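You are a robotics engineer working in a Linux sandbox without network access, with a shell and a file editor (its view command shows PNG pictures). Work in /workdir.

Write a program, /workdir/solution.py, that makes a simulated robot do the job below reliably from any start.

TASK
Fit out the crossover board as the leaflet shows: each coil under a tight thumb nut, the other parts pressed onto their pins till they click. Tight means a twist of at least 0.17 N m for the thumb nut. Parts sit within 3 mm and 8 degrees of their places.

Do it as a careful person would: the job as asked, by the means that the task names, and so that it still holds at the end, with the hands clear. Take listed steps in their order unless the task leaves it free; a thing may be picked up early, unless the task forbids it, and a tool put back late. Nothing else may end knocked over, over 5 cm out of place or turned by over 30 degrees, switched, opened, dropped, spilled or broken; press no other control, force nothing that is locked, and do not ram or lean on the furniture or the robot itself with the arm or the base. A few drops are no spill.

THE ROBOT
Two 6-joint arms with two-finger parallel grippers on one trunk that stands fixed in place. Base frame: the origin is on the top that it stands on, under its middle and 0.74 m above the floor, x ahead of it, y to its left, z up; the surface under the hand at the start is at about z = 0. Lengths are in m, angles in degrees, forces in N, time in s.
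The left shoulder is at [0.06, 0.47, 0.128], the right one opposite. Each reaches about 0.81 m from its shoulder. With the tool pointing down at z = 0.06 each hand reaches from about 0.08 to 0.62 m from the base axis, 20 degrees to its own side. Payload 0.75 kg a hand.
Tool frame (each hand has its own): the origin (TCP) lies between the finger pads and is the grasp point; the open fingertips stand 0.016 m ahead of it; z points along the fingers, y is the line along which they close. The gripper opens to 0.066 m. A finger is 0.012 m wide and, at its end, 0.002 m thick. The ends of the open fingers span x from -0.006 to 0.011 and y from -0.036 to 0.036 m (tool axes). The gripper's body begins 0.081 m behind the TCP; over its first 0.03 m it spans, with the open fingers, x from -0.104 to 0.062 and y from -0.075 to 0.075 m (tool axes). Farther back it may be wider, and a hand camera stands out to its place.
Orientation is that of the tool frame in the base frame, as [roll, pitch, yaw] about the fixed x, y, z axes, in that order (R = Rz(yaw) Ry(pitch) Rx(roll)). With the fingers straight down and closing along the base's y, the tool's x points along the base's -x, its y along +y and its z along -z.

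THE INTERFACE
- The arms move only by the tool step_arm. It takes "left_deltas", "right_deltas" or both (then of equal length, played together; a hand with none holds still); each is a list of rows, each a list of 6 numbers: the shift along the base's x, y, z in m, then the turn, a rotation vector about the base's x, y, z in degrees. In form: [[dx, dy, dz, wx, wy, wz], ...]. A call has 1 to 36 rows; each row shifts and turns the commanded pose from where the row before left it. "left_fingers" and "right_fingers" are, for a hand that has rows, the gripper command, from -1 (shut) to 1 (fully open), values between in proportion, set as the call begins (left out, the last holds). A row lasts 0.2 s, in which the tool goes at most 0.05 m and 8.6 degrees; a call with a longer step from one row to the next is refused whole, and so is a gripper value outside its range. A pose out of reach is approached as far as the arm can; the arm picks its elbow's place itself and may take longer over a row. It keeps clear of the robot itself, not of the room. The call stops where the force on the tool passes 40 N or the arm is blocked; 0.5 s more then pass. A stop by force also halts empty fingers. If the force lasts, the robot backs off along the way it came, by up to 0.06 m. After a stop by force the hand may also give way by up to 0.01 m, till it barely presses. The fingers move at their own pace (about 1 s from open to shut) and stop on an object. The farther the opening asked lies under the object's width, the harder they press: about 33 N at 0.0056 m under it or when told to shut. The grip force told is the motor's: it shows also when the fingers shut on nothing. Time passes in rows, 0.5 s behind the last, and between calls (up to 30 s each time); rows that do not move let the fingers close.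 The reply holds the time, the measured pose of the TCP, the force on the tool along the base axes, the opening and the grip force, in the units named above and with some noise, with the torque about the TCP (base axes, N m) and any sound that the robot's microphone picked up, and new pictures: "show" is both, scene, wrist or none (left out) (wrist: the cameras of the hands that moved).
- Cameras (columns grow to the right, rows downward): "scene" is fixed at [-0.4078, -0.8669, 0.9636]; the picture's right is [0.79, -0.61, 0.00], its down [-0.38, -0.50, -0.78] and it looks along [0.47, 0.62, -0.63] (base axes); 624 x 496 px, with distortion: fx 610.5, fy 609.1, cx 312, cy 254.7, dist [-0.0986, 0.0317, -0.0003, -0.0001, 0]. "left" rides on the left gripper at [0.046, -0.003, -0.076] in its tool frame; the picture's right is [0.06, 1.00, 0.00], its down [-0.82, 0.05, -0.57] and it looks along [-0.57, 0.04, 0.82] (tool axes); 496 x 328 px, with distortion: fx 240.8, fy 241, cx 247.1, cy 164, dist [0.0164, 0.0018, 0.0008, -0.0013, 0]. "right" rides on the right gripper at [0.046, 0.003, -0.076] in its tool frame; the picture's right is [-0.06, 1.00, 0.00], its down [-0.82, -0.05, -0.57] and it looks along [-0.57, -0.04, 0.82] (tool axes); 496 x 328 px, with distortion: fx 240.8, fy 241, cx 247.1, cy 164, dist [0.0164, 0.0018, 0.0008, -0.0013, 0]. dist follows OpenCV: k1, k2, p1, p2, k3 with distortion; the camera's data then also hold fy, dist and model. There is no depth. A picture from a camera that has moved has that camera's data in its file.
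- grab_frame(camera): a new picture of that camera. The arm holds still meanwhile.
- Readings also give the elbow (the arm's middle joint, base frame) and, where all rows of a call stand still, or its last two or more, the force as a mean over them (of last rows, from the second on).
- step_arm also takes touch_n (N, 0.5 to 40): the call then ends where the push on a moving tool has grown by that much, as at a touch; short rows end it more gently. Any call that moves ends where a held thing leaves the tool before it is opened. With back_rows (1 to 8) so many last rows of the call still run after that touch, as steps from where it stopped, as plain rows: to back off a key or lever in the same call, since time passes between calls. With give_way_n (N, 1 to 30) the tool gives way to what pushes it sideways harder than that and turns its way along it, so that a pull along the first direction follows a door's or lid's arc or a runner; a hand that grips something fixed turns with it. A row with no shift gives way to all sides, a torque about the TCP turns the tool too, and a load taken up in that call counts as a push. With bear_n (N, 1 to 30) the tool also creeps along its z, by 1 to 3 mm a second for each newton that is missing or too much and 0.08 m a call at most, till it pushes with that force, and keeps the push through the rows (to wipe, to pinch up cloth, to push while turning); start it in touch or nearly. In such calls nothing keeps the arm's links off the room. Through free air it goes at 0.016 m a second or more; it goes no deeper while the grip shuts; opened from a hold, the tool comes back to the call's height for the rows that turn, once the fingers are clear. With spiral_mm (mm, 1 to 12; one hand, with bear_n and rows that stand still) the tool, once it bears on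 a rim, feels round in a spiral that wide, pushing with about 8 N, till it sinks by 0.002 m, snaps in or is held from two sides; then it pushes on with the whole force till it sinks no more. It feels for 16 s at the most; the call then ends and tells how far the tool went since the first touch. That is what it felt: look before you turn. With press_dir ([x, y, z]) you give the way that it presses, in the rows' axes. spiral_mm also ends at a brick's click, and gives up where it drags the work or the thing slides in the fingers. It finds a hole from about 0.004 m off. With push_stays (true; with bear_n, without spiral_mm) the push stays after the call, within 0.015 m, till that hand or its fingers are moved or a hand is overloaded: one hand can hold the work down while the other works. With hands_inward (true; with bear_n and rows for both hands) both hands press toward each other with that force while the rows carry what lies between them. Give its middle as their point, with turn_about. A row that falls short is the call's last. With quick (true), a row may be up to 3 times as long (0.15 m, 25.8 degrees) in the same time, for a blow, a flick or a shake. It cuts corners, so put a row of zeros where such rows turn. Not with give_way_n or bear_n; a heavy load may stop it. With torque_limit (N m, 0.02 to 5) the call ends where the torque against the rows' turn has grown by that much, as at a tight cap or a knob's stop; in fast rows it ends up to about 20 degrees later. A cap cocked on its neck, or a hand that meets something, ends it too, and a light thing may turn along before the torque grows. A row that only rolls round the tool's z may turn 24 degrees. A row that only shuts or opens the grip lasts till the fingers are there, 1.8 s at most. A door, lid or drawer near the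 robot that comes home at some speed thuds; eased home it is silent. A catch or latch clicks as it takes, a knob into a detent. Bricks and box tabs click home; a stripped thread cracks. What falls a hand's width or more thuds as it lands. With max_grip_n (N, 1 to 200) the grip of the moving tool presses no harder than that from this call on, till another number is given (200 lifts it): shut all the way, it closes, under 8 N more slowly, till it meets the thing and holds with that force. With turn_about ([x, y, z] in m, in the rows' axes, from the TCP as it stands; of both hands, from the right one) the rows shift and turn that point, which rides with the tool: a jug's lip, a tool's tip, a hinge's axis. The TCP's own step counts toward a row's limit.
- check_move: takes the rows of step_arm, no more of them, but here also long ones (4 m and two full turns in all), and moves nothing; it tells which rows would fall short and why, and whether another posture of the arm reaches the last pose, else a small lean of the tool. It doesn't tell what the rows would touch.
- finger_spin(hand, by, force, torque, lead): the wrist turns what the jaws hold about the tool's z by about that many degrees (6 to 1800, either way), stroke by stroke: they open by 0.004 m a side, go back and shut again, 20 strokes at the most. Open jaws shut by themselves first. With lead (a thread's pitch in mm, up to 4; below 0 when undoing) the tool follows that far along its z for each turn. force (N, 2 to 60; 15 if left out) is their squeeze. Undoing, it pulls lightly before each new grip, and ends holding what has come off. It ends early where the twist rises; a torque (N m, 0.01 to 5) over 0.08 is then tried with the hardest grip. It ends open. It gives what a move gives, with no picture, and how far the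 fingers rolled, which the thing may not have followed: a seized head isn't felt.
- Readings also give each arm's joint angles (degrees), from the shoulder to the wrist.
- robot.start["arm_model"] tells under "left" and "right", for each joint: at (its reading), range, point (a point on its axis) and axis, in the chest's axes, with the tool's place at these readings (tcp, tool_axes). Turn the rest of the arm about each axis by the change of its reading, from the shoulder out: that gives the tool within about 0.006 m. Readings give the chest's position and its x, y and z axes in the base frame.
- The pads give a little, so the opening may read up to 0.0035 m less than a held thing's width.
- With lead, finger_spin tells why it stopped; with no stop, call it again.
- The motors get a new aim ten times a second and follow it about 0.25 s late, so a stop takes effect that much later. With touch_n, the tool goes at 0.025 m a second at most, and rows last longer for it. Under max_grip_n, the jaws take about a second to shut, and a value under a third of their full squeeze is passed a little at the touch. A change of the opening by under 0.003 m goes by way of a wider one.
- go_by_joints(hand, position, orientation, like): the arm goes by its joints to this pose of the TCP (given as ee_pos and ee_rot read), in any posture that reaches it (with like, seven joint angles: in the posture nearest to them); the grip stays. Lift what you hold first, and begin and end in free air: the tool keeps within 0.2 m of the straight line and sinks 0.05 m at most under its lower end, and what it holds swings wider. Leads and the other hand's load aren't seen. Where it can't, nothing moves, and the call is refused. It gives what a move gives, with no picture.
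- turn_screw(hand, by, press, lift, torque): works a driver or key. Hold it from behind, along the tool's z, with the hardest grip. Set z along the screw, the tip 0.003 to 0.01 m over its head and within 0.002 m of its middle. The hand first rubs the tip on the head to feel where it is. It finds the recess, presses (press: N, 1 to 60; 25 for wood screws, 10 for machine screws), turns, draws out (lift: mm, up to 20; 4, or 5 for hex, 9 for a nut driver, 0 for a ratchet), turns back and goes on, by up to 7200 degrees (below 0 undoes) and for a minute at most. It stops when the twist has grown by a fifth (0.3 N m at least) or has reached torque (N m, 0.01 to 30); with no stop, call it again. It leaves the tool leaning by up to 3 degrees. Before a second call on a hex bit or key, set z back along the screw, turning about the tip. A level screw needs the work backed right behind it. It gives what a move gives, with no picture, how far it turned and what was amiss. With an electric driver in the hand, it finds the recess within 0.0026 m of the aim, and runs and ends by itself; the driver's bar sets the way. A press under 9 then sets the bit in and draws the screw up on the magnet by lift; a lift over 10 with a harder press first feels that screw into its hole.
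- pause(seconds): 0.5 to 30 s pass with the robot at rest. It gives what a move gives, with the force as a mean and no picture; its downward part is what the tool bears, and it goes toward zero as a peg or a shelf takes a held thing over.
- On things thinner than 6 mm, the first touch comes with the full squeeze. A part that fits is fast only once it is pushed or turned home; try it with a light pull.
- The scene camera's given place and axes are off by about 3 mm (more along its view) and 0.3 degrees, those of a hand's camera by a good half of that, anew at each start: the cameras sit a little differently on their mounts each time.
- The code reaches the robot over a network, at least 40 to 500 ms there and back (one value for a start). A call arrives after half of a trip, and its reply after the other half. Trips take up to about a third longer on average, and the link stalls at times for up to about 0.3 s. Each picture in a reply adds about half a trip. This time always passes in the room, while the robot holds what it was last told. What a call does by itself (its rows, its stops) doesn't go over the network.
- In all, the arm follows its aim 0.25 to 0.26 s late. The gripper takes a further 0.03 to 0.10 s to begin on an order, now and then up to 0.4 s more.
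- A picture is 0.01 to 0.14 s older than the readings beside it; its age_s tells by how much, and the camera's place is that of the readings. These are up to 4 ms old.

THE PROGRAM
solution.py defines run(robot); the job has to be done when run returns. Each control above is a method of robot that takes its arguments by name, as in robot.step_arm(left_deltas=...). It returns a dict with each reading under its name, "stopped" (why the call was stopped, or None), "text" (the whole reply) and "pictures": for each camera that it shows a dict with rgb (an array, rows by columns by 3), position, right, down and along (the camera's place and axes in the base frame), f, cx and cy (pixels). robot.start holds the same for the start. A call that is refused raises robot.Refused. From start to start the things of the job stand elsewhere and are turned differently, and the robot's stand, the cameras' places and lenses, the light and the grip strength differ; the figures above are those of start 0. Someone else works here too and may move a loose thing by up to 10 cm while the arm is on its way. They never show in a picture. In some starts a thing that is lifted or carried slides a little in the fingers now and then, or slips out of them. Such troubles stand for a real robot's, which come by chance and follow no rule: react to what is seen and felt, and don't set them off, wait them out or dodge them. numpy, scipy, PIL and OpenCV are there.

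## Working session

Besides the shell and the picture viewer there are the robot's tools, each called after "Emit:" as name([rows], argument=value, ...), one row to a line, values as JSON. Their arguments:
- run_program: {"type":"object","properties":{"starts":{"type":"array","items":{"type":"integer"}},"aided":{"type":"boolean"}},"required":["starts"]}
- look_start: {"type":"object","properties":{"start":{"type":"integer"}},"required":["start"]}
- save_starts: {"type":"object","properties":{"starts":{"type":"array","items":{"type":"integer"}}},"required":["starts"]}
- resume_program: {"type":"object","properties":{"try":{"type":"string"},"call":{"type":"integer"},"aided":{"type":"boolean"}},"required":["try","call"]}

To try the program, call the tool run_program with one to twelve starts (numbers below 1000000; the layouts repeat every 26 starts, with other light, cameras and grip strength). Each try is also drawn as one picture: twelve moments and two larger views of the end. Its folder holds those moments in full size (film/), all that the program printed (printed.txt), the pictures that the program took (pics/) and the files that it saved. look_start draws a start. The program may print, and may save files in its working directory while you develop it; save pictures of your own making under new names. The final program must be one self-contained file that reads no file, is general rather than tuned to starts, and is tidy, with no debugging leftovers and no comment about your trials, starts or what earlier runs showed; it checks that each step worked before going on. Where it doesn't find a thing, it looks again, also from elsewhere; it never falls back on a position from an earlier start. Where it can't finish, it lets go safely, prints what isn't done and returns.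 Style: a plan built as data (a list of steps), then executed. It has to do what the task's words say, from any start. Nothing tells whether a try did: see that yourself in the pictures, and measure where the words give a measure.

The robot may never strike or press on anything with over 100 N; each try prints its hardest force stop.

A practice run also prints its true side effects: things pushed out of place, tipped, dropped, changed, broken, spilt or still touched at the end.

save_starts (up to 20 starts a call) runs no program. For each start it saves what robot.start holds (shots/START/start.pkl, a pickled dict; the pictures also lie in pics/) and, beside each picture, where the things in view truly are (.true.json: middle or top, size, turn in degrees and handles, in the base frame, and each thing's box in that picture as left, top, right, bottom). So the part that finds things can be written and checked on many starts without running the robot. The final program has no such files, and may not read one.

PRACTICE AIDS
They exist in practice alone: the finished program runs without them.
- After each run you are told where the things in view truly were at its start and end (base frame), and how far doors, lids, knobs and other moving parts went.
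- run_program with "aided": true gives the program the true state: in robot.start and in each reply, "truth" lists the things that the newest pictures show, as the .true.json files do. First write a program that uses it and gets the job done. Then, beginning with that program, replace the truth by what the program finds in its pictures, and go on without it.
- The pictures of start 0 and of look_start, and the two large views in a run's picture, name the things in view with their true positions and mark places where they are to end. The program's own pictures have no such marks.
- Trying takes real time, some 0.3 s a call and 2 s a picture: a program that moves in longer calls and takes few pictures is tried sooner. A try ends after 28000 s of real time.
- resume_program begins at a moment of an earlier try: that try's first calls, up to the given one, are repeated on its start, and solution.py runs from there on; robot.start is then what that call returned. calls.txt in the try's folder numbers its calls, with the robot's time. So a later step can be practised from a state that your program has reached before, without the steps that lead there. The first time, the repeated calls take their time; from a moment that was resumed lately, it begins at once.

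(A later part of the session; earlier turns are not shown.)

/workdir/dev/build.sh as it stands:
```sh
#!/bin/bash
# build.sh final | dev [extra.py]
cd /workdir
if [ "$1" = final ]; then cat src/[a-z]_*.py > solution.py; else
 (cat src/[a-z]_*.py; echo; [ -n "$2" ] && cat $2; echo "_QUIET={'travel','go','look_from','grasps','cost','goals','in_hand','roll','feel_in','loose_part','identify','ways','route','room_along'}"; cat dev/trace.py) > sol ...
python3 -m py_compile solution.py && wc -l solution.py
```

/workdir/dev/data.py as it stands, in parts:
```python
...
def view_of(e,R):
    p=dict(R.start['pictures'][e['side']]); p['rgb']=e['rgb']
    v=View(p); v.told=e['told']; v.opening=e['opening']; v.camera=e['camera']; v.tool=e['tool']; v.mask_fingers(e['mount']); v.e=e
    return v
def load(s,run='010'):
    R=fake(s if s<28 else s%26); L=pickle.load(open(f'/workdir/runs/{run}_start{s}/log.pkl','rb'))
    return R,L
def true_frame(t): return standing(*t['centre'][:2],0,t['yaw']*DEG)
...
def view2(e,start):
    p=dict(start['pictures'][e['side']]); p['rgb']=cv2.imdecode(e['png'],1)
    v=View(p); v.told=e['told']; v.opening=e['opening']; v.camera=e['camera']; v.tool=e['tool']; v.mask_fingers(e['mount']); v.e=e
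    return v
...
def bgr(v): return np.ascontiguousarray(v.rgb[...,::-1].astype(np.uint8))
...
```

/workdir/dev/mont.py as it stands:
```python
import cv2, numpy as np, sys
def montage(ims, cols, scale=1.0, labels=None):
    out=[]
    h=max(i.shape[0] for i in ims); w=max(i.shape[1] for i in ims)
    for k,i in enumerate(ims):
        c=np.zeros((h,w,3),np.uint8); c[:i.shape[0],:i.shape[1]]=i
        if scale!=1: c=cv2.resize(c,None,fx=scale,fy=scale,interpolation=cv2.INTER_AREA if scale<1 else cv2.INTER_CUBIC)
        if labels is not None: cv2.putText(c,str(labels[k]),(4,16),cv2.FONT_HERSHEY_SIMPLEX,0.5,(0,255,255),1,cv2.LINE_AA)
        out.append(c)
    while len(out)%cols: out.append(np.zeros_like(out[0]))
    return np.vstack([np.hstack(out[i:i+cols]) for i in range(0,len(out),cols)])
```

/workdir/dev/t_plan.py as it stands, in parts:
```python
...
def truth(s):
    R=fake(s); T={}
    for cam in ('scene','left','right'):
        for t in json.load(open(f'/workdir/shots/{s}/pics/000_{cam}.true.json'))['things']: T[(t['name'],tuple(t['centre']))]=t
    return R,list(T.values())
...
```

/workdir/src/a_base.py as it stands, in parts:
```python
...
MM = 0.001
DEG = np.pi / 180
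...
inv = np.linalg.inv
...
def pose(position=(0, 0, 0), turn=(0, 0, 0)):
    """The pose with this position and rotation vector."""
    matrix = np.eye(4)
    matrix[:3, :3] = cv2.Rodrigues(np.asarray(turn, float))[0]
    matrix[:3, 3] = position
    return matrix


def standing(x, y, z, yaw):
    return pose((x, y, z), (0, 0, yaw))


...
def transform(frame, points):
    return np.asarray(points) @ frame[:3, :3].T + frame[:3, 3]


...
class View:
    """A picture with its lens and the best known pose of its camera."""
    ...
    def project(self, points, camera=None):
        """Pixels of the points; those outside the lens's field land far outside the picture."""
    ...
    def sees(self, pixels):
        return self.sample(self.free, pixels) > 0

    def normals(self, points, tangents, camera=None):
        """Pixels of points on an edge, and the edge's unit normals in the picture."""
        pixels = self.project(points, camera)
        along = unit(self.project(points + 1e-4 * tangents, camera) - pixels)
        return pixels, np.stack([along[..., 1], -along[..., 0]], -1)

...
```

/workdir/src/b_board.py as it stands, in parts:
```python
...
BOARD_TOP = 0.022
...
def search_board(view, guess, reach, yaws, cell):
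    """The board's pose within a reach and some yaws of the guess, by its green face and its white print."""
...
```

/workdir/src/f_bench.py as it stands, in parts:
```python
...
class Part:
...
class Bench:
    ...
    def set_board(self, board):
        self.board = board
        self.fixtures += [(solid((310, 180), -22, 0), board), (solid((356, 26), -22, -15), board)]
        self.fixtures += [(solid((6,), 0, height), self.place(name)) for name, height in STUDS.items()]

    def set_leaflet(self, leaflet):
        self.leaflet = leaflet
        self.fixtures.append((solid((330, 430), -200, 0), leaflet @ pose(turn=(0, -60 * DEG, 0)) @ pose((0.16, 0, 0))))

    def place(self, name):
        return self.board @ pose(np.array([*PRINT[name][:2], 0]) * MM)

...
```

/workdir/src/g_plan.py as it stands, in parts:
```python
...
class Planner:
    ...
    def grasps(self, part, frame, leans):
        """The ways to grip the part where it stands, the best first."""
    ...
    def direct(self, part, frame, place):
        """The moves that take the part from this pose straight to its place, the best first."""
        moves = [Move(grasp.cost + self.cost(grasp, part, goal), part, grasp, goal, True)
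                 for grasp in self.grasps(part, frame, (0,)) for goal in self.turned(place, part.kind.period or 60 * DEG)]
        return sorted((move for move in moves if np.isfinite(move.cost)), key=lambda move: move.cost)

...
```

```bash
cd /workdir && cat src/d_shape.py src/e_find.py
```

```text
# ---------------------------------------------------------------- shapes

class Prism:
    """An upright convex solid, given in mm: a box (length, width) or a cylinder (diameter)."""

    def __init__(self, size, low, high, colour=None):
        self.round, self.colour = len(size) == 1, colour
        self.low, self.high = low * MM, high * MM
        angles = np.arange(32) * np.pi / 16
        corners = np.c_[np.cos(angles), np.sin(angles)] if self.round else np.array([(1, 1), (-1, 1), (-1, -1), (1, -1)])
        self.corners = np.pad(corners * size * MM / 2, ((0, 0), (0, 1)))
        self.sides = np.roll(self.corners, -1, 0) - self.corners
        self.normals = np.vstack([unit(np.cross(self.sides, UP)), UP, -UP])
        self.limits = np.r_[(self.normals[:-2] * self.corners).sum(1), self.high, -self.low]

    def distance(self, points):
        """How far the points lie outside it, at the least."""
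        return (points @ self.normals.T - self.limits).max(-1)

    def hides(self, points, eye):
        start, end = points @ self.normals.T - self.limits + 0.1 * MM, self.normals @ eye - self.limits
        crossing = start / np.where(abs(start - end) < 1e-9, 1e-9, start - end)
        enters = np.where(start > 0, np.where(end > 0, 1, crossing), 0).max(1)
        return enters < np.where((start <= 0) & (end > 0), crossing, 1).min(1)

    def edges(self, step):
        """Rows of a point on an edge, its tangent and the normals of the two faces that meet there."""
        rows = []
        for index, (corner, side, normal) in enumerate(zip(self.corners, self.sides, self.normals)):
            for (height, cap), share in product(((self.high, UP), (self.low, -UP)), shares(norm(side), step)):
                rows.append((corner + share * side + height * UP, unit(side), normal, cap))
            for share in shares(self.high - self.low, step):
                height = self.low + share * (self.high - self.low)
                rows.append((corner + height * UP, UP, normal, self.normals[:-2][index - 1]))
        return np.array(rows)

    def patches(self):
        """Rows of a point on a face, clear of its edges, and the face's normal."""
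        middles = (self.corners + self.sides / 2)[::3 if self.round else 1]
        spots = np.vstack([middles] + [middles + share * self.sides for share in (-0.3, 0.3) if not self.round])
        normals = np.resize(self.normals[:-2:3 if self.round else 1], spots.shape)
        rows = [(spots * share + height * UP, 0 * spots + cap)
                for share in (0.5, 0.72) for height, cap in ((self.high, UP), (self.low, -UP))]
        if self.high - self.low > 4 * MM:
            rows += [(spots + (self.low + share * (self.high - self.low)) * UP, normals) for share in (0.3, 0.5, 0.7)]
        return np.vstack([np.stack(row, 1) for row in rows])


def shares(length, step):
    count = max(1, round(length / step))
    return (np.arange(count) + 0.5) / count


class Shape:
    """Prisms on a common upright axis, whose origin is the middle of the underside."""

    def __init__(self, *prisms, step=2.5 * MM):
        self.prisms = prisms
        edges, patches = [p.edges(step) for p in prisms], [p.patches() for p in prisms]
        self.edges, self.patches = np.vstack(edges), np.vstack(patches)
        self.is_smooth = np.concatenate([p.round & (e[:, 1, 2] > 0.5) for p, e in zip(prisms, edges)])
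        self.colours = np.concatenate([[p.colour] * len(rows) for p, rows in zip(prisms, patches)])
        self.size = np.ptp(self.edges[:, 0], axis=0)

    def distance(self, points):
        return np.min([prism.distance(points) for prism in self.prisms], 0)

    def hides(self, points, eye):
        return np.any([prism.hides(points, eye) for prism in self.prisms], 0)

    def outline(self, frame, view):
        """The edge points that the view shows, their tangents, and which of them are on a silhouette."""
        eye = transform(inv(frame), view.camera[:3, 3])
        facing = np.einsum("nfk,nk->nf", self.edges[:, 2:], eye - self.edges[:, 0]) > 0
        rim = facing[:, 0] != facing[:, 1]
        shown = np.flatnonzero(rim | (facing[:, 0] & ~self.is_smooth))
        shown = shown[~self.hides(self.edges[shown, 0], eye)]
        return self.edges[shown, 0], self.edges[shown, 1], rim[shown]

    def faces(self, frame, view):
        """The points on its faces that the view shows, and their colours."""
        eye = transform(inv(frame), view.camera[:3, 3])
        facing = (self.patches[:, 1] * unit(eye - self.patches[:, 0])).sum(1) > 0.35
        shown = np.flatnonzero(facing & self.colours.astype(bool))
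        shown = shown[~self.hides(self.patches[shown, 0], eye)]
        return self.patches[shown, 0], self.colours[shown]


@dataclass
class Kind:
    """A kind of part, with its length, width and height where it is gripped."""
    shape: Shape
    size: np.ndarray
    grips: tuple        # heights of the fingertips over its underside, the best first
    period: float       # the turn after which it looks the same, or 0 if it is round
    is_box: bool = False


def block(length, width, height, colour):
    shape = Shape(Prism((length - 0.6, width - 0.5), 0, height - 1.3, colour))
    return Kind(shape, np.array([length, width, height]) * MM, (8 * MM, max(height - 12, 9) * MM), np.pi, True)


def can(foot, diameter, height, colour):
    shape = Shape(Prism((foot, foot), 0, 3.5, "black"), Prism((diameter - 0.3,), 3.5, height - 1.7, colour),
                  Prism((diameter - 5.6,), height - 0.3, height - 0.1, "metal"))
    return Kind(shape, np.array([diameter, diameter, height]) * MM, (11 * MM, (height - 15) * MM), np.pi / 2)


def coil(diameter, height):
    shape = Shape(Prism((diameter,), 0, 1, "black"), Prism((diameter - 0.8,), 1, height - 1, "copper"),
                  Prism((diameter,), height - 1, height, "black"), Prism((7.5,), height, height + 0.2))
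    return Kind(shape, np.array([diameter, diameter, height]) * MM, (max(height - 16, 4) * MM,), 0)


def nut():
    shape = Shape(Prism((12,), 0, 4.5), Prism((24.7,), 4.5, 11.2, "brass"), Prism((6.8,), 11.6, 11.8))
    return Kind(shape, np.array([25, 25, 13]) * MM, (3 * MM,), 0)


KINDS = {"large coil": coil(52, 28), "medium coil": coil(40, 22), "small coil": coil(30, 16), "thumb nut": nut(),
         "cement resistor": block(22, 13, 34, "white"), "black capacitor": can(22, 20, 36, "black"),
         "blue capacitor": can(28, 26, 48, "blue"), "red capacitor": block(26, 14, 23, "red"),
         "yellow capacitor": block(34, 18, 28, "yellow"), "tweeter fuse": block(20, 13, 24, "orange"),
         "terminal strip": block(38, 16, 20, "grey")}


# ---------------------------------------------------------------- finding things

EDGE_CONTRAST = 0.05
LEAFLET_WIDTH = 0.42
# The least and the most redness, blueness and brightness of each colour: see View.tints.
COLOURS = {"table": ((-0.05, -0.04, -0.9), (0.04, 0.05, 0.6)), "black": ((-0.05, -0.18, -4.0), (0.2, 0.05, -0.55)),
           "copper": ((0.35, -0.9, -1.7), (0.8, -0.3, 0.1)), "brass": ((0.19, -0.7, -1.0), (0.42, -0.28, 0.7)),
           "grey": ((0.07, -0.14, -0.8), (0.17, -0.06, 0.3)), "white": ((0.1, -0.2, -0.4), (0.2, -0.09, 0.8)),
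           "metal": ((0.04, -0.17, -2.0), (0.18, -0.04, 0.9)), "red": ((0.55, -0.28, -1.5), (1.7, 0.0, 0.3)),
           "orange": ((0.45, -1.25, -0.9), (0.95, -0.4, 0.4)), "yellow": ((0.15, -1.8, -1.0), (0.4, -0.75, 0.5)),
           "blue": ((-0.55, 0.2, -1.6), (-0.12, 0.65, -0.1)), "green": ((-1.0, -0.7, -1.8), (-0.03, -0.13, 0.5))}


def likeness(view, pixels, colours):
    """How well the pixels have these colours, from 0 to 1."""
    low, high = np.moveaxis([COLOURS[colour] for colour in colours], 1, 0)
    tints = view.sample(view.tints, pixels)
    return np.clip(1 - (np.maximum(low - tints, tints - high) / (0.04, 0.04, 0.2)).max(-1), 0, 1)


def contrast(view, pixels, normals):
    """How sharply the colour changes across the edges at these pixels, less its change along them."""
    slopes = view.sample(view.slopes, pixels)
    across = normals[..., :1] * slopes[..., :3] + normals[..., 1:] * slopes[..., 3:]
    along = normals[..., 1:] * slopes[..., :3] - normals[..., :1] * slopes[..., 3:]
    return norm(across, axis=-1) - norm(along, axis=-1)


def fit_shape(shape, guess, views, spread, reaches=(4, 3, 2, 1.5)):
    """The pose near the guess that lays the shape's edges on those in the views.

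    The spread is that of a shift and a turn in the outer axes, about the shape's middle.
    """
    middle = pose(shape.size[2] / 2 * UP)
    change = np.zeros(6)

    def placed(c):
        return moved(guess @ middle, c[:3], c[3:]) @ inv(middle)

    for reach in reaches:
        frame, matches = placed(change), []
        offsets = np.arange(-reach - 0.5, reach + 0.6, 0.5)
        for view in views:
            points, tangents, rim = shape.outline(frame, view)
            pixels, normals = view.normals(transform(frame, points), tangents @ frame[:3, :3].T)
            strength = contrast(view, pixels[:, None] + offsets[:, None] * normals[:, None], normals[:, None])
            offset, best, good = peaks(strength * (1 - 0.4 * (offsets / reach) ** 2 * (reach > 2)), offsets)
            weight = np.clip(strength[np.arange(len(best)), best] / EDGE_CONTRAST - 0.3, 0, 1) * np.where(rim, 1, 0.6)
            matches.append((view, points, pixels + offset[:, None] * normals, normals * (weight * good)[:, None]))

        def errors(c):
            return np.concatenate([((view.project(transform(placed(c), points)) - found) * normals).sum(1)
                                   for view, points, found, normals in matches])

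        change, _ = fit_pose(errors, change, spread, reach / 3, rounds=2)
    return placed(change)


def support(shape, frame, view, shifts=np.zeros((1, 3)), slack=1.0):
    """For each shift of the shape: the shares of its edges and of its colours that the view bears out."""
    points, tangents, rim = shape.outline(frame, view)
    points = transform(frame, points)
    normals = view.normals(points, tangents @ frame[:3, :3].T)[1]
    pixels = view.project(points + shifts[:, None])
    strength = np.max([contrast(view, pixels + d * normals, normals) for d in (-slack, 0, slack)], 0)
    edges = np.average(np.clip(strength / EDGE_CONTRAST, 0, 1), axis=1, weights=np.where(rim, 1, 0.3))
    spots, colours = shape.faces(frame, view)
    return edges, likeness(view, view.project(transform(frame, spots) + shifts[:, None]), colours).mean(1)


def level_grid(middle, reach, cell):
    """Points of a level grid about the middle, in rows along x."""
    xs, ys = (np.arange(-round(r / cell), round(r / cell) + 1) * cell for r in np.broadcast_to(reach, 2))
    return np.stack([*np.meshgrid(xs, ys), np.zeros((len(ys), len(xs)))], -1) + middle


def views_of(views, point, radii):
    """The three nearest views that show all of an upright cylinder of these half sizes about the point."""
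    rims = np.array([(np.cos(a), np.sin(a), z) for a in np.arange(8) * np.pi / 4 for z in (-1, 1)])
    whole = [view for view in views if view.sees(view.project(point + rims * radii[[0, 0, 2]])).mean() > 0.85]
    return sorted(whole, key=lambda view: norm(view.camera[:3, 3] - point))[:3]


def spots_of_things(views, grid, allowed):
    """The places on the grid, best first, where the views agree that something covers the table or the board."""
    total, count = -0.1, 0.1
    for view in views:
        pixels = view.project(grid + 0.01 * UP)
        weight = view.sees(pixels) * np.clip((0.3 / norm(grid - view.camera[:3, 3], axis=-1)) ** 2, 0, 1)
        bare = np.maximum(likeness(view, pixels, ["table"]), likeness(view, pixels, ["green"]))
        total += weight * np.log(1 - 0.85 * bare)
        count += weight
    covered = (np.clip(np.exp(total / count) - 0.4, 0, 1) * allowed).astype(np.float32)
    cell = grid[0, 1, 0] - grid[0, 0, 0]
    blurred = sum(cv2.GaussianBlur(covered, (0, 0), width / cell) for width in (5 * MM, 11 * MM))
    tops = (blurred == cv2.dilate(blurred, np.ones((2 * round(0.01 / cell) + 1,) * 2))) & (blurred > 0.15)
    return grid[tops][np.argsort(-blurred[tops])]


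def find_at(shape, views, spot, turns):
    """The best pose of the shape near a spot on a level face, among some turns, and its score up to 1."""
    views = views_of(views, spot + shape.size[2] / 2 * UP, shape.size / 2)
    shifts = level_grid(0, 12.5 * MM, 2.5 * MM).reshape(-1, 3)
    starts = []
    for turn in turns if views else ():
        frame = pose(spot) @ turn
        slack = max(1.0, 0.8 * MM * views[0].lens[0, 0] / norm(views[0].camera[:3, 3] - spot))
        edges, colours = np.mean([support(shape, frame, view, shifts, slack) for view in views[:2]], 0)
        if not starts and colours.max() < 0.3:
            break
        starts.append(((edges + colours).max(), moved(frame, shifts[(edges + colours).argmax()])))
    results = [(0.0, None)]
    for _, frame in sorted(starts, key=lambda start: -start[0])[:2]:
        frame = fit_shape(shape, frame, views, np.array([4 * MM, 4 * MM, 0.3 * MM, 1e-4, 1e-4, 8 * DEG]))
        edges, colours = np.mean([support(shape, frame, view) for view in views], 0)[:, 0]
        results.append((edges * (0.3 + 0.7 * colours), frame))
    return max(results, key=lambda result: result[0])


def find_leaflet(views, grid):
    """The middle of the leaflet's lower edge, with x pointing behind it: the bare table ends there."""
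    bare = np.max([likeness(view, pixels, ["table"]) * view.sees(pixels)
                   for view, pixels in ((view, view.project(grid)) for view in views)], 0).astype(np.float32)
    cell = grid[0, 1, 0] - grid[0, 0, 0]
    best = (-np.inf, None)
    for yaw in np.arange(-25, 25.1, 1) * DEG:
        x, y, _ = np.moveaxis(transform(standing(0, 0, 0, -yaw), level_grid(0, (0.15, 0.27), cell)), 2, 0)
        near = (abs(x) < 0.03) & (abs(y) < LEAFLET_WIDTH / 2 + 0.03)
        under = near & (x > 0) & (abs(y) < LEAFLET_WIDTH / 2)
        pattern = (near.astype(np.float32) - 2 * under) / near.sum()
        score = cv2.filter2D(2 * bare - 1, -1, pattern.astype(np.float32), borderType=cv2.BORDER_CONSTANT)
        _, top, _, (column, row) = cv2.minMaxLoc(score, (grid[..., 0] > 0.41).astype(np.uint8))
        if top > best[0]:
            best = (top, standing(*grid[row, column], yaw))
    return best[1] if best[0] > 0.6 else None
```

```bash
cd /workdir && cat src/b_board.py dev/trace.py dev/data.py dev/t_plan.py dev/sh.sh
```

```text
# ---------------------------------------------------------------- the board

BOARD_SIZE = np.array([0.300, 0.170])
BOARD_TOP = 0.022
# The white outlines, in mm from the board's middle: x, y and a radius or a length and a width.
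PRINT = {"L1": (-108, 42, 28.1), "L2": (-32, 42, 22.05), "L3": (32, 42, 17.05),
         "R1": (80, 42, 25.2, 16.15), "R2": (124, 42, 25.2, 16.15),
         "C1": (-115, -20, 31.25, 31.15), "C2": (-62, -20, 25.15, 25.15), "C3": (-5, -20, 37.1, 21.15),
         "C4": (52, -20, 29.15, 17.15), "F1": (110, -20, 23.2, 16.15),
         "IN": (-75, -66, 41.15, 19.3), "OUT": (75, -66, 41.15, 19.3)}


def print_lines(step=2.0):
    """Points along the white outlines and their tangents, in the board's frame."""
    points, tangents = [], []
    for x, y, *size in PRINT.values():
        if len(size) == 1:
            angles = np.arange(0, 2 * np.pi, step / size[0])
            points.append((x, y) + size[0] * np.c_[np.cos(angles), np.sin(angles)])
            tangents.append(np.c_[-np.sin(angles), np.cos(angles)])
            continue
        for across in np.array([(1, 0), (0, 1), (-1, 0), (0, -1)]):
            along = across[::-1]
            half = abs(along @ size) / 2 - 2
            run = np.linspace(-half, half, int(2 * half / step) + 1)
            points.append((x, y) + across * size / 2 + run[:, None] * along)
            tangents.append(np.tile(along, (len(run), 1)))
    return np.pad(np.vstack(points) * MM, ((0, 0), (0, 1))), np.pad(np.vstack(tangents), ((0, 0), (0, 1)))


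PRINT_POINTS, PRINT_TANGENTS = print_lines()


def search_board(view, guess, reach, yaws, cell):
    """The board's pose within a reach and some yaws of the guess, by its green face and its white print."""
    red, green, blue = np.moveaxis(view.smooth, 2, 0)
    is_green = np.clip(((green - np.maximum(red, blue)) / (green + 10) - 0.08) * 12, -1, 1) * view.free
    lines = np.minimum(cv2.morphologyEx(view.smooth.min(2), cv2.MORPH_TOPHAT, np.ones((7, 7), np.uint8)), 40) / 40
    lines = (lines - cv2.GaussianBlur(lines, (0, 0), 4)) * view.free
    margin, steps = round(0.016 / cell), round(reach / cell)
    half = np.round(BOARD_SIZE / 2 / cell).astype(int) + margin
    face = -np.ones(2 * half[::-1] + 1, np.float32)
    face[margin:-margin, margin:-margin] = 1
    drawn = np.zeros_like(face)
    spots = np.round(PRINT_POINTS[:, :2] / cell).astype(int) + half
    drawn[spots[:, 1], spots[:, 0]] = 1
    drawn = cv2.GaussianBlur(drawn, (0, 0), 1.0)
    xs, ys = (np.arange(-n - steps, n + steps + 1) * cell for n in half)
    grid = np.stack([*np.meshgrid(xs, ys), np.zeros((len(ys), len(xs)))], -1)
    best = (-np.inf, None)
    for yaw in yaws:
        frame = guess @ standing(0, 0, 0, yaw)
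        pixels = view.project(transform(frame, grid))
        score = (cv2.matchTemplate(view.sample(is_green, pixels), face / face.size, cv2.TM_CCORR)
                 + cv2.matchTemplate(view.sample(lines, pixels), drawn / drawn.sum(), cv2.TM_CCORR))
        _, top, _, (column, row) = cv2.minMaxLoc(score)
        if top > best[0]:
            best = (top, frame @ pose(((column - steps) * cell, (row - steps) * cell, 0)))
    return best[1]


def fit_print(view, board, spread, hidden=None, reaches=(5, 4, 3, 2, 1.5)):
    """The camera's pose that lays the board's print on the picture's white lines.

    Returns that pose, how many points of the print agree with it, and its covariance.
    """
    points = transform(board, PRINT_POINTS)
    tangents = PRINT_TANGENTS @ board[:3, :3].T
    shown = view.sees(view.project(points)) if hidden is None else view.sees(view.project(points)) & ~hidden(points)
    points, tangents = points[shown], tangents[shown]
    white = np.ascontiguousarray(view.smooth.min(2))
    change, agreeing, covariance = np.zeros(6), 0, np.diag(spread ** 2)
    for reach in reaches if len(points) else ():
        pixels, normals = view.normals(points, tangents, moved(view.camera, change[:3], change[3:]))
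        offsets = np.arange(-reach, reach + 0.1, 0.5)
        line = pixels[:, None] + offsets[:, None] * normals[:, None]
        left, middle, right = (view.sample(white, line + d * normals[:, None]) for d in (-3, 0, 3))
        offset, best, good = peaks((2 * middle - left - right) * (np.minimum(left, right) > 0), offsets)
        good &= (middle - np.maximum(left, right))[np.arange(len(best)), best] > 15
        found = pixels + offset[:, None] * normals

        def errors(c):
            return ((view.project(points, moved(view.camera, c[:3], c[3:])) - found) * normals).sum(1)[good]

        change, covariance = fit_pose(errors, change, spread, reach / 4)
        agreeing = int((abs(errors(change)) < 0.5).sum())
    return moved(view.camera, change[:3], change[3:]), agreeing, covariance


def sight_board(view, guess):
    """The camera's pose in the board's frame, though its given tilt be some degrees off, or None."""
    given = view.camera
    for pitch, roll in sorted(product((0, -3, 3, -6, 6), (0, -4, 4)), key=norm):
        view.camera = given @ pose(turn=(pitch * DEG, roll * DEG, 0))
        board = search_board(view, guess, 0.06, np.arange(-12, 12.1, 1.5) * DEG, 2 * MM)
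        camera, agreeing, _ = fit_print(view, board, np.array([0.02] * 3 + [0.1] * 3), reaches=(7, 6, 5, 4, 3, 2, 1.5))
        if agreeing > max(120, 0.65 * view.sees(view.project(transform(board, PRINT_POINTS), camera)).sum()):
            return inv(board) @ camera
    return None


# ---- development tracer (not part of the final program)
import sys,pickle,time,traceback,functools
np.set_printoptions(suppress=True,linewidth=200,precision=1)
_LOG=[]; _ST=dict(depth=0,clock=0,job=None,calls=0,truth={})
def _p(*a): print('%6.1f'%_ST['clock'],' '*_ST['depth'],*a,file=_ST['f'],flush=True)
def _fr(f): return f'{f[:3,3]*1000} yaw {yaw_of(f)/DEG:.1f} tilt {np.degrees(f[:2,2])}'
def _d(x):
    if isinstance(x,Arm): return x.side
    if isinstance(x,Part): return f'{x.name}@{_fr(x.frame)}'
    if isinstance(x,Grasp): return f'G({x.arm.side} w{x.width*1000:.0f} c{x.cost:.1f})'
    if isinstance(x,np.ndarray) and x.shape==(4,4): return _fr(x)
    if isinstance(x,(tuple,list)): return '('+', '.join(map(_d,x[:6]))+')'
    if isinstance(x,(float,np.floating)): return f'{x:.4f}'
    if isinstance(x,(View,dict,Shape)): return '.'
    return str(x)
def _wrap(cls,name,pre=True):
    f=getattr(cls,name)
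    @functools.wraps(f)
    def g(self,*a,**k):
        if pre: _p('>',name,*map(_d,a))
        _ST['depth']+=1
        try: r=f(self,*a,**k)
        except Setback as e: _ST['depth']-=1; _p('!',name,e); raise
        _ST['depth']-=1
        if r is not None: _p('<',name,_d(r))
        return r
    setattr(cls,name,g)
_step=Arm.step
def _tstep(self,rows,opening=None,**o):
    r=_step(self,rows,opening,**o); _ST['clock']=r['clock']; _ST['calls']+=1; t=self.tool(); s=self.side
    ex=[l for l in r['text'].split('\n') if not l.startswith(('left_','right_','chest','clock','left joints','right joints','stopped in','stops so far'))]
    _p(f"{_ST['calls']}.",s[0],len(rows),{k:v for k,v in o.items() if k!='press_dir'} or '','' if opening is None else f'o{opening*1000:.0f}',t[:3,3]*1000,'t',np.degrees(t[:2,2]),'h%.1f'%(heading_of(t)/DEG),'F',*r[s+'_contact_force'],'Tz',r[s+'_wrist_torque'][2],'w%.1f'%(self.opening()*1000),r[s+'_grip_force'],(r['stopped'] or '').replace('stopped in ','')[:75],ex or '')
    _LOG.append(dict(tag='step',side=s,rows=np.array(rows),opening=opening,o=o,r={k:v for k,v in r.items() if k not in('pictures',)},tool=t,goal=_ST.get('goal'),offsets=self.offsets,aim=self.aim))
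    return r
Arm.step=_tstep
_rt=Arm.rows_through
def _trt(self,path,pace): _ST['goal']=path[-1]; return _rt(self,path,pace)
Arm.rows_through=_trt
_settle=Arm.settle
def _tsettle(self,goal,**k):
    e0=difference(goal,self.tool()); n=_ST['calls']; _ST['depth']+=2; _settle(self,goal,**k); _ST['depth']-=2
    sc=[1000]*3+[57.3]*3; _p('settle',e0*sc,'->',difference(goal,self.tool())*sc,_ST['calls']-n)
Arm.settle=_tsettle
_look=Arm.look
def _tlook(self):
    v=_look(self); _ST['calls']+=1; n=sum(e['tag']=='view' for e in _LOG); _p(f"{_ST['calls']}.",'look',n)
    _LOG.append(dict(tag='view',side=self.side,call=_ST['calls'],png=cv2.imencode('.png',v.rgb.astype(np.uint8))[1],told=v.told,opening=v.opening,camera=v.camera,tool=v.tool,mount=self.mount,
        held=None if self.load is None else self.held.copy(),load=self.load and self.load.name,by=[f.name for f in traceback.extract_stack()[-9:-1] if f.name!='g'],parts=[(p.name,p.frame.copy(),p.place) for p in _ST['job'].bench.parts],truth=_ST.get('last')))
    return v
Arm.look=_tlook
_find_at=find_at
def find_at(shape,views,spot,turns,*a,**k):
    r=_find_at(shape,views,spot,turns,*a,**k)
    if len(views)<=2 and r[1] is not None and sys._getframe(1).f_code.co_name not in('identify','<listcomp>','<genexpr>'): _p('find_at %.2f'%r[0],_fr(r[1]),'moved',(r[1][:3,3]-spot)*1000)
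    return r
_fit_print=fit_print
def fit_print(view,*a,**k):
    r=_fit_print(view,*a,**k); _p('print',r[1],difference(r[0],view.camera)*([1000]*3+[57.3]*3)); return r
_ih=Job.in_hand
def _tih(self,arm,view):
    h=arm.held; r=_ih(self,arm,view); _p('in_hand',r[:3,3]*1000,'change',difference(r,h)*([1000]*3+[57.3]*3)); return r
Job.in_hand=_tih
for _n,_f in list(vars(Job).items()):
    if callable(_f) and not isinstance(_f,staticmethod) and _n not in _QUIET and not _n.startswith('_'): _wrap(Job,_n)
_init=Job.__init__
def _tinit(self,robot): _init(self,robot); _ST['job']=self
Job.__init__=_tinit
_ident=Bench.identify
def _tident(self,*a,**k):
    n=len(self.parts); r=_ident(self,*a,**k)
    for p in self.parts[n:]: _p('found',_d(p))
    return r
Bench.identify=_tident
_run=run
def run(robot):
    _ST['f']=open('out.txt','w'); t0=time.process_time()
    class P:
        def __getattr__(s,k): return getattr(robot,k)
        def grab_frame(s,camera):
            r=robot.grab_frame(camera=camera); _ST['last']=r.get('truth')
            if camera=='scene': _ST['calls']+=1
            return r
    try: _run(P())
    except Exception: _p(traceback.format_exc()); print(traceback.format_exc()[-400:])
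    finally:
        j=_ST['job']; _p('cpu',time.process_time()-t0)
        _LOG.append(dict(tag='end',B=j.bench.board,leaflet=j.bench.leaflet,offsets=[a.offsets for a in j.arms],mounts=[a.mount for a in j.arms],start={k:v for k,v in robot.start.items() if k!='truth'}))
        pickle.dump(_LOG,open('log.pkl','wb'))
import pickle,sys,glob,os,time
sys.path.insert(0,'/workdir/dev')
for _f in sorted(glob.glob('/workdir/src/[a-z]_*.py')): exec(compile(open(_f).read(),_f,'exec'))
from mont import montage
np.set_printoptions(suppress=True,linewidth=170,precision=2)
STARTS=[0,1,3,4,5,6,7,10,11,19,24,25]
def fake(s):
    class R: start=pickle.load(open(f'/workdir/shots/{s}/start.pkl','rb'))
    return R
def view_of(e,R):
    p=dict(R.start['pictures'][e['side']]); p['rgb']=e['rgb']
    v=View(p); v.told=e['told']; v.opening=e['opening']; v.camera=e['camera']; v.tool=e['tool']; v.mask_fingers(e['mount']); v.e=e
    return v
def load(s,run='010'):
    R=fake(s if s<28 else s%26); L=pickle.load(open(f'/workdir/runs/{run}_start{s}/log.pkl','rb'))
    return R,L
def true_frame(t): return standing(*t['centre'][:2],0,t['yaw']*DEG)
def inview(v,t):
    c=np.array(t['centre'])
    ring=c+np.array([[i*t['size'][0]/1.6,j*t['size'][0]/1.6,k*t['size'][2]/2] for i in(-1,1) for j in (-1,1) for k in (-1,1)])
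    return v.sees(v.project(ring)).all()
def crop(v,shape,frames,size=160,k=0.8,label=None):
    c=transform(frames[0],shape.size[2]/2*UP); depth=(c-v.camera[:3,3])@v.camera[:3,2]; half=v.lens[0,0]/depth*max(shape.size)*k
    p=v.project(c); z=size/2/half
    M=np.array([[z,0,size/2-z*p[0]],[0,z,size/2-z*p[1]]])
    im=cv2.warpAffine(v.rgb,M,(size,size),flags=cv2.INTER_CUBIC); im=np.ascontiguousarray((np.clip(im/255,0,1)**0.7*255).astype(np.uint8)[...,::-1])
    for f,col in zip(frames,((0,255,0),(0,0,255),(255,0,255))):
        pts,_,rim=shape.outline(f,v)
        for q in v.project(transform(f,pts))@M[:,:2].T+M[:,2]: cv2.circle(im,tuple(np.round(q).astype(int).tolist()),0,col,-1)
    if label: cv2.putText(im,label,(2,12),0,0.4,(0,255,255),1,cv2.LINE_AA)
    return im
def view2(e,start):
    p=dict(start['pictures'][e['side']]); p['rgb']=cv2.imdecode(e['png'],1)
    v=View(p); v.told=e['told']; v.opening=e['opening']; v.camera=e['camera']; v.tool=e['tool']; v.mask_fingers(e['mount']); v.e=e
    return v
def views(run,s):
    L=pickle.load(open(f'/workdir/runs/{run}_start{s}/log.pkl','rb'))
    return [e for e in L if e['tag']=='view'],L[-1]
def bgr(v): return np.ascontiguousarray(v.rgb[...,::-1].astype(np.uint8))
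def draw(v,shape,f,im=None,col=(0,255,0)):
    im=bgr(v) if im is None else im
    pts,_,rim=shape.outline(f,v)
    for q in v.project(transform(f,pts)): cv2.circle(im,tuple(np.round(q).astype(int).tolist()),0,col,-1)
    return im
from data import *
import json
def truth(s):
    R=fake(s); T={}
    for cam in ('scene','left','right'):
        for t in json.load(open(f'/workdir/shots/{s}/pics/000_{cam}.true.json'))['things']: T[(t['name'],tuple(t['centre']))]=t
    return R,list(T.values())
for s in map(int,sys.argv[1:]):
    R,T=truth(s); t0=time.time()
    job=Job(R); b=job.bench
    scene=View(R.start['pictures']['scene'])
    b.set_board(search_board(scene,standing(0.3,0,BOARD_TOP,-90*DEG),0.2,np.arange(-30,31,3)*DEG,3*MM))
    for t in T:
        if t['name'] in KINDS: b.parts.append(Part(t['name'],true_frame(t)))
        if t['name']=='leaflet': y=(t['yaw']+90)*DEG; b.set_leaflet(standing(*t['centre'][:2],0,y)@pose((-0.0965,0,0)))
    out=[]
    for st in PLAN:
        if st.action=='tighten': continue
        place=b.place(st.place)
        if st.name=='thumb nut': place=raised(place,(STUDS[st.place]-8)*MM)
        loose=[p for p in b.parts if p.name==st.name and not p.place]
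        if not loose: out.append(st.place+':-'); continue
        o=st.place+':'
        for i in range(4):
            m=next(job.planner.moves(loose,place),None)
            if m is None: o+='NONE'; break
            lean=np.degrees(np.arccos(-m.grasp.held[2,2]))
            o+=f"{m.grasp.arm.side[0]}{m.cost:.0f}"+(f"/{lean:.0f}" if lean>1 else '')+('' if m.is_last else '>' if m.goal[2,3]>0.01 else 'T>'); m.part.frame=m.goal
            if m.is_last: m.part.place=st.place; break
        out.append(o)
    print(s,' '.join(out),'%.0fs'%(time.time()-t0),flush=True)
#!/bin/bash
# sh.sh RUN START from-pattern [n]
sed -n "/$3/,\$p" /workdir/runs/$1_start$2/out.txt | sed 's/  */ /g; s/ tilt \[[-0. ]*\]//g' | grep -v -E '> (fetch|choose|inspect|hover|lower|slide_on|screw_on|press_on)|< (fetch|inspect|hover)' | cut -c1-${5:-165} | head -${4:-60}
```

View /workdir/start0/pics/000_scene.png

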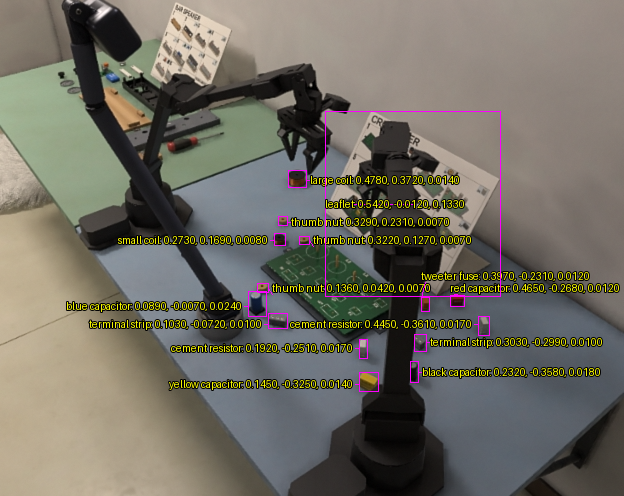

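```bash
cd /workdir && python3 - <<'E'
import re
p='src/d_shape.py'; s=open(p).read()
s=s.replace('''        """How far the points lie outside it, at the least."""
        return (points @ self.normals.T - self.limits).max(-1)
''','''        """How far the points lie outside it, at the least. Heights are surer, so a gap above counts threefold."""
        gaps = points @ self.normals.T - self.limits
        return np.maximum(gaps.max(-1), 3 * gaps[..., -2])
''')
open(p,'w').write(s)
E
cd dev && export OMP_NUM_THREADS=1 && (python3 t_plan.py 0 1 2 24 & python3 t_plan.py 3 4 5 6; wait); python3 - <<'E'
import json
for cam in ('scene','left','right'):
    for t in json.load(open(f'/workdir/shots/24/pics/000_{cam}.true.json'))['things']: print(cam,t['name'],t['centre'],t['yaw'])
E
```

```text
0 L1:l0 L2:- L3:l11>r0 L1:l0 L2:r0 L3:l16>r1 R1:r0 R2:r0 C2:r0 C1:r15/15>l1 C4:r17/15>r0 C3:r2 F1:r0 IN:r2 OUT:r12 15s
3 L1:l0 L2:l0 L3:l10>r0 L1:l0 L2:l0 L3:l13>r1 R1:r0 R2:r1 C2:r12>l0 C1:r11>l1 C4:r0 C3:r1 F1:l14>r1 IN:r8 OUT:r6 19s
4 L1:l0 L2:l0 L3:r2 L1:l0 L2:l0 L3:l5 R1:r1 R2:r1 C2:- C1:r14/15>l0 C4:r0 C3:r3 F1:r0 IN:r3 OUT:r1 9s
1 L1:l0 L2:l0 L3:l11>r0 L1:l0 L2:l0 L3:l20/15>r1 R1:r1 R2:r1 C2:r10>l0 C1:r11>l1 C4:r2 C3:r1 F1:r4 IN:r12>l2 OUT:r4 17s
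5 L1:l0 L2:l0 L3:l10>r0 L1:l0 L2:l0 L3:l13>r1 R1:r0 R2:r13 C2:l1 C1:l3 C4:r0 C3:r0 F1:r0 IN:r7 OUT:r0 11s
6 L1:l0 L2:l3 L3:l0 L1:l0 L2:l0 L3:l0 R1:r1 R2:r6 C2:r13/15>l0 C1:r14/15>l0 C4:r0 C3:r13/15>l0 F1:r7 IN:l8 OUT:r0 15s
2 L1:l15/15>l0 L2:l0 L3:l10>r0 L1:l0 L2:l0 L3:l13>r1 R1:r5 R2:r9 C2:r10>l0 C1:r11>l1 C4:r0 C3:r1 F1:r1 IN:r12>l2 OUT:r12 24s
24 L1:l0 L2:l4 L3:r0 L1:l0 L2:l14>r2 L3:l14>r1 R1:r1 R2:- C2:r2 C1:r12>l2 C4:r0 C3:r1 F1:NONE IN:r2 OUT:r4 11s
scene large coil [0.243, 0.378, 0.014] 137.0
scene medium coil [0.359, 0.313, 0.011] 100.0
scene small coil [0.16, 0.004, 0.008] -79.0
scene thumb nut [0.472, 0.412, 0.007] 102.0
scene thumb nut [0.455, 0.228, 0.007] -173.0
scene thumb nut [0.242, 0.495, 0.007] 138.0
scene blue capacitor [0.088, -0.213, 0.024] 74.0
scene black capacitor [0.094, -0.085, 0.018] 156.0
scene yellow capacitor [0.173, -0.122, 0.014] 157.0
scene red capacitor [0.291, -0.35, 0.012] 47.0
scene tweeter fuse [0.27, -0.21, 0.012] 119.0
scene cement resistor [0.235, -0.234, 0.017] -78.0
scene terminal strip [0.354, -0.513, 0.01] -7.0
scene terminal strip [0.454, -0.057, 0.01] -79.0
scene leaflet [0.612, -0.104, 0.133] -93.0
left large coil [0.243, 0.378, 0.014] 137.0
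left medium coil [0.359, 0.313, 0.011] 100.0
left small coil [0.16, 0.004, 0.008] -79.0
left thumb nut [0.472, 0.412, 0.007] 102.0
left thumb nut [0.455, 0.228, 0.007] -173.0
left thumb nut [0.242, 0.495, 0.007] 138.0
left blue capacitor [0.088, -0.213, 0.024] 74.0
left black capacitor [0.094, -0.085, 0.018] 156.0
left yellow capacitor [0.173, -0.122, 0.014] 157.0
left red capacitor [0.291, -0.35, 0.012] 47.0
left tweeter fuse [0.27, -0.21, 0.012] 119.0
left cement resistor [0.235, -0.234, 0.017] -78.0
left terminal strip [0.354, -0.513, 0.01] -7.0
left terminal strip [0.454, -0.057, 0.01] -79.0
left leaflet [0.612, -0.104, 0.133] -93.0
right large coil [0.243, 0.378, 0.014] 137.0
right medium coil [0.359, 0.313, 0.011] 100.0
right small coil [0.16, 0.004, 0.008] -79.0
right thumb nut [0.472, 0.412, 0.007] 102.0
right thumb nut [0.455, 0.228, 0.007] -173.0
right thumb nut [0.242, 0.495, 0.007] 138.0
right blue capacitor [0.088, -0.213, 0.024] 74.0
right black capacitor [0.094, -0.085, 0.018] 156.0
right yellow capacitor [0.173, -0.122, 0.014] 157.0
right red capacitor [0.291, -0.35, 0.012] 47.0
right tweeter fuse [0.27, -0.21, 0.012] 119.0
right cement resistor [0.235, -0.234, 0.017] -78.0
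right terminal strip [0.354, -0.513, 0.01] -7.0
right terminal strip [0.454, -0.057, 0.01] -79.0
right leaflet [0.612, -0.104, 0.133] -93.0/workdir/dev/t_plan.py:27: RuntimeWarning: invalid value encountered in arccos
  lean=np.degrees(np.arccos(-m.grasp.held[2,2]))
/workdir/dev/t_plan.py:27: RuntimeWarning: invalid value encountered in arccos
  lean=np.degrees(np.arccos(-m.grasp.held[2,2]))
```

View /workdir/shots/24/pics/000_scene.png

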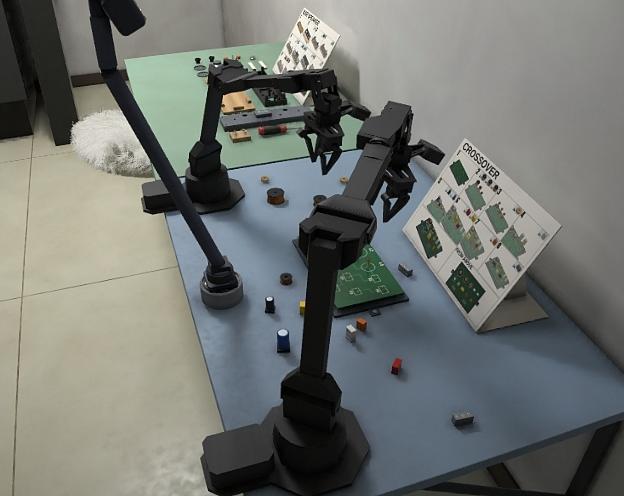

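```bash
cd /workdir/dev && export OMP_NUM_THREADS=1 && cat > /tmp/t24.py <<'E'
import sys; sys.argv=['x']
exec(open('/workdir/dev/t_plan.py').read())
R,T=truth(24); job=Job(R); b=job.bench
scene=View(R.start['pictures']['scene'])
b.set_board(search_board(scene,standing(0.3,0,BOARD_TOP,-90*DEG),0.2,np.arange(-30,31,3)*DEG,3*MM)); print(b.board)
t=[t for t in T if t['name']=='tweeter fuse'][0]; p=Part(t['name'],true_frame(t)); b.parts.append(p)
print(transform(inv(b.board),p.middle))
for g in job.planner.grasps(p,p.frame,(0,15)): print(g.arm.side,g.width,g.cost, g.held[:3,3])
for t in T:
    if t['name']=='leaflet': y=(t['yaw']+90)*DEG; b.set_leaflet(standing(*t['centre'][:2],0,y)@pose((-0.0965,0,0)))
pl=b.place('F1'); print(pl[:3,3])
print([m.cost for m in job.planner.direct(p,p.frame,pl)])
E
python3 /tmp/t24.py
```

```text
Traceback (most recent call last):
  File "/tmp/t24.py", line 2, in <module>
    exec(open('/workdir/dev/t_plan.py').read())
    ~~~~^^^^^^^^^^^^^^^^^^^^^^^^^^^^^^^^^^^^^^^
  File "<string>", line 1, in <module>
ModuleNotFoundError: No module named 'data'
```

```bash
cd /workdir/dev && export OMP_NUM_THREADS=1 PYTHONPATH=/workdir/dev && python3 /tmp/t24.py
```

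```text
Traceback (most recent call last):
  File "/tmp/t24.py", line 2, in <module>
    exec(open('/workdir/dev/t_plan.py').read())
    ~~~~^^^^^^^^^^^^^^^^^^^^^^^^^^^^^^^^^^^^^^^
  File "<string>", line 1, in <module>
  File "/workdir/dev/data.py", line 3, in <module>
    for _f in sorted(glob.glob('/workdir/src/[a-z]_*.py')): exec(compile(open(_f).read(),_f,'exec'))
                                                            ~~~~^^^^^^^^^^^^^^^^^^^^^^^^^^^^^^^^^^^^
  File "/workdir/src/a_base.py", line 12, in <module>
    import cv2
ModuleNotFoundError: No module named 'cv2'
```

```bash
cd /workdir/dev && echo "PP=$PYTHONPATH"; export OMP_NUM_THREADS=1; cp /tmp/t24.py t_tmp.py; python3 t_tmp.py
```

```text
[[ 0.    1.    0.    0.32]
 [-1.    0.    0.   -0.04]
 [ 0.    0.    1.    0.02]
 [ 0.    0.    0.    1.  ]]
[ 0.17 -0.05 -0.01]
[ 0.3  -0.15  0.02]
[]
```

```bash
cd /workdir/dev && export OMP_NUM_THREADS=1; ls ../runs | head -80 | tr '\n' ' '; cat > t_tmp.py <<'E'
from data import *
ims=[]
for run,s in (('010',24),):
    R,L=load(s,run)
    E=[e for e in L if e['tag']=='view']
    for e in E:
        v=view_of(e,R) if 'rgb' in e else view2(e,R.start)
        p=v.project(np.array([0.27,-0.21,0.012]))
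        if v.sees(p[None])[0]:
            x,y=p.astype(int); im=cv2.copyMakeBorder(bgr(v),70,70,70,70,0)[y:y+140,x:x+140]; ims.append(cv2.resize(im,None,fx=3,fy=3,interpolation=cv2.INTER_CUBIC))
print(len(ims))
cv2.imwrite('/tmp/a.png',np.hstack(ims[:4]))
E
python3 t_tmp.py
```

```text
002_start1 004_start0 005_start0 005_start26 006_start0 007_start2 008_start2 009_start2 010_start0 010_start1 010_start10 010_start11 010_start19 010_start24 010_start25 010_start3 010_start4 010_start5 010_start6 010_start7 011_start1 011_start5 011_start6 011_start7 012_start0 012_start1 012_start3 013_start3 014_start1 014_start5 014_start7 015_start7 016_start1 017_start1 018_start0 018_start1 018_start3 018_start5 0Traceback (most recent call last):
  File "/workdir/dev/t_tmp.py", line 12, in <module>
    cv2.imwrite('/tmp/a.png',np.hstack(ims[:4]))
                             ~~~~~~~~~^^^^^^^^^
    return _nx.concatenate(arrs, 1, dtype=dtype, casting=casting)
           ~~~~~~~~~~~~~~~^^^^^^^^^^^^^^^^^^^^^^^^^^^^^^^^^^^^^^^
ValueError: need at least one array to concatenate
```

View /tmp/a.png

```text
The path /tmp/a.png does not exist. Please provide a valid path.
```

```bash
cd /workdir/dev && export OMP_NUM_THREADS=1; cat > t_tmp.py <<'E'
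from data import *
R,L=load(24,'010'); print({e['tag'] for e in L}, [k for k in L[-1]])
ims=[]
for e in L:
    if 'rgb' in e and 'camera' in e:
        v=view_of(e,R)
        p=v.project(np.array([0.27,-0.21,0.012]))
        if v.sees(p[None])[0]:
            x,y=p.astype(int); im=cv2.copyMakeBorder(bgr(v),70,70,70,70,0)[y:y+140,x:x+140]; ims.append(cv2.resize(im,None,fx=3,fy=3,interpolation=cv2.INTER_CUBIC))
print(len(ims))
cv2.imwrite('/tmp/a.png',np.hstack(ims[:4]))
E
python3 t_tmp.py
```

```text
{'scene', 'truth', 'survey', 'board', 'close', 'cal'} ['tag', 'side', 'r', 'rgb', 'told', 'opening', 'camera', 'tool', 'mount', 't', 'truth']
12
```

View /tmp/a.png

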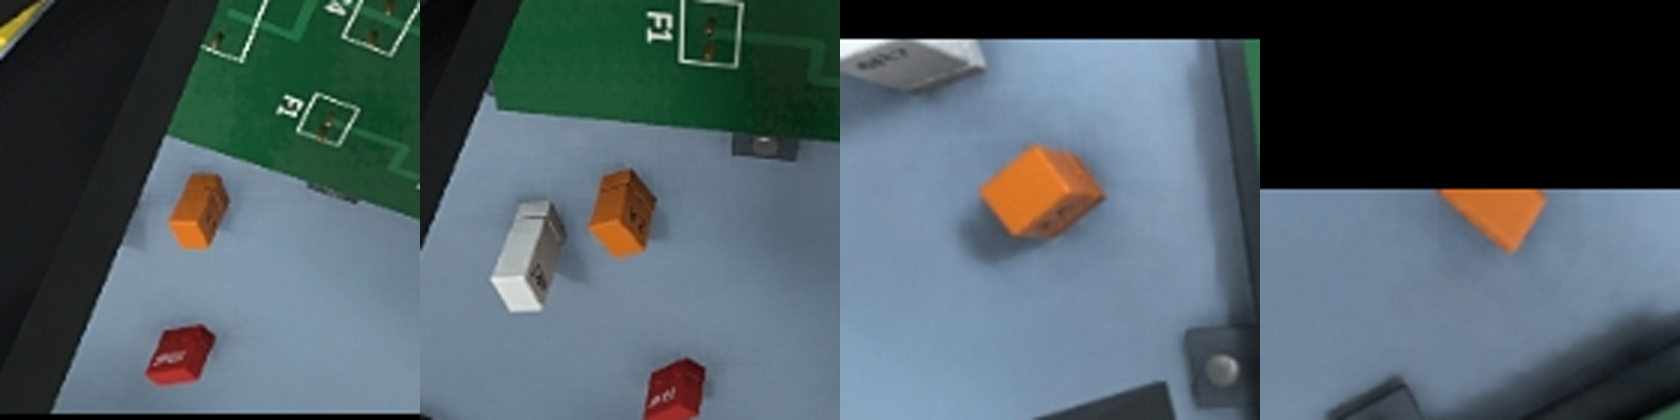

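```bash
cd /workdir && sed -i "s/_QUIET={[^}]*}/_QUIET={'travel','look_from','in_hand','loose_parts','identify','route','make_way','can_reach','home'}/" dev/build.sh && dev/build.sh dev
```

```text
1448 solution.py
```

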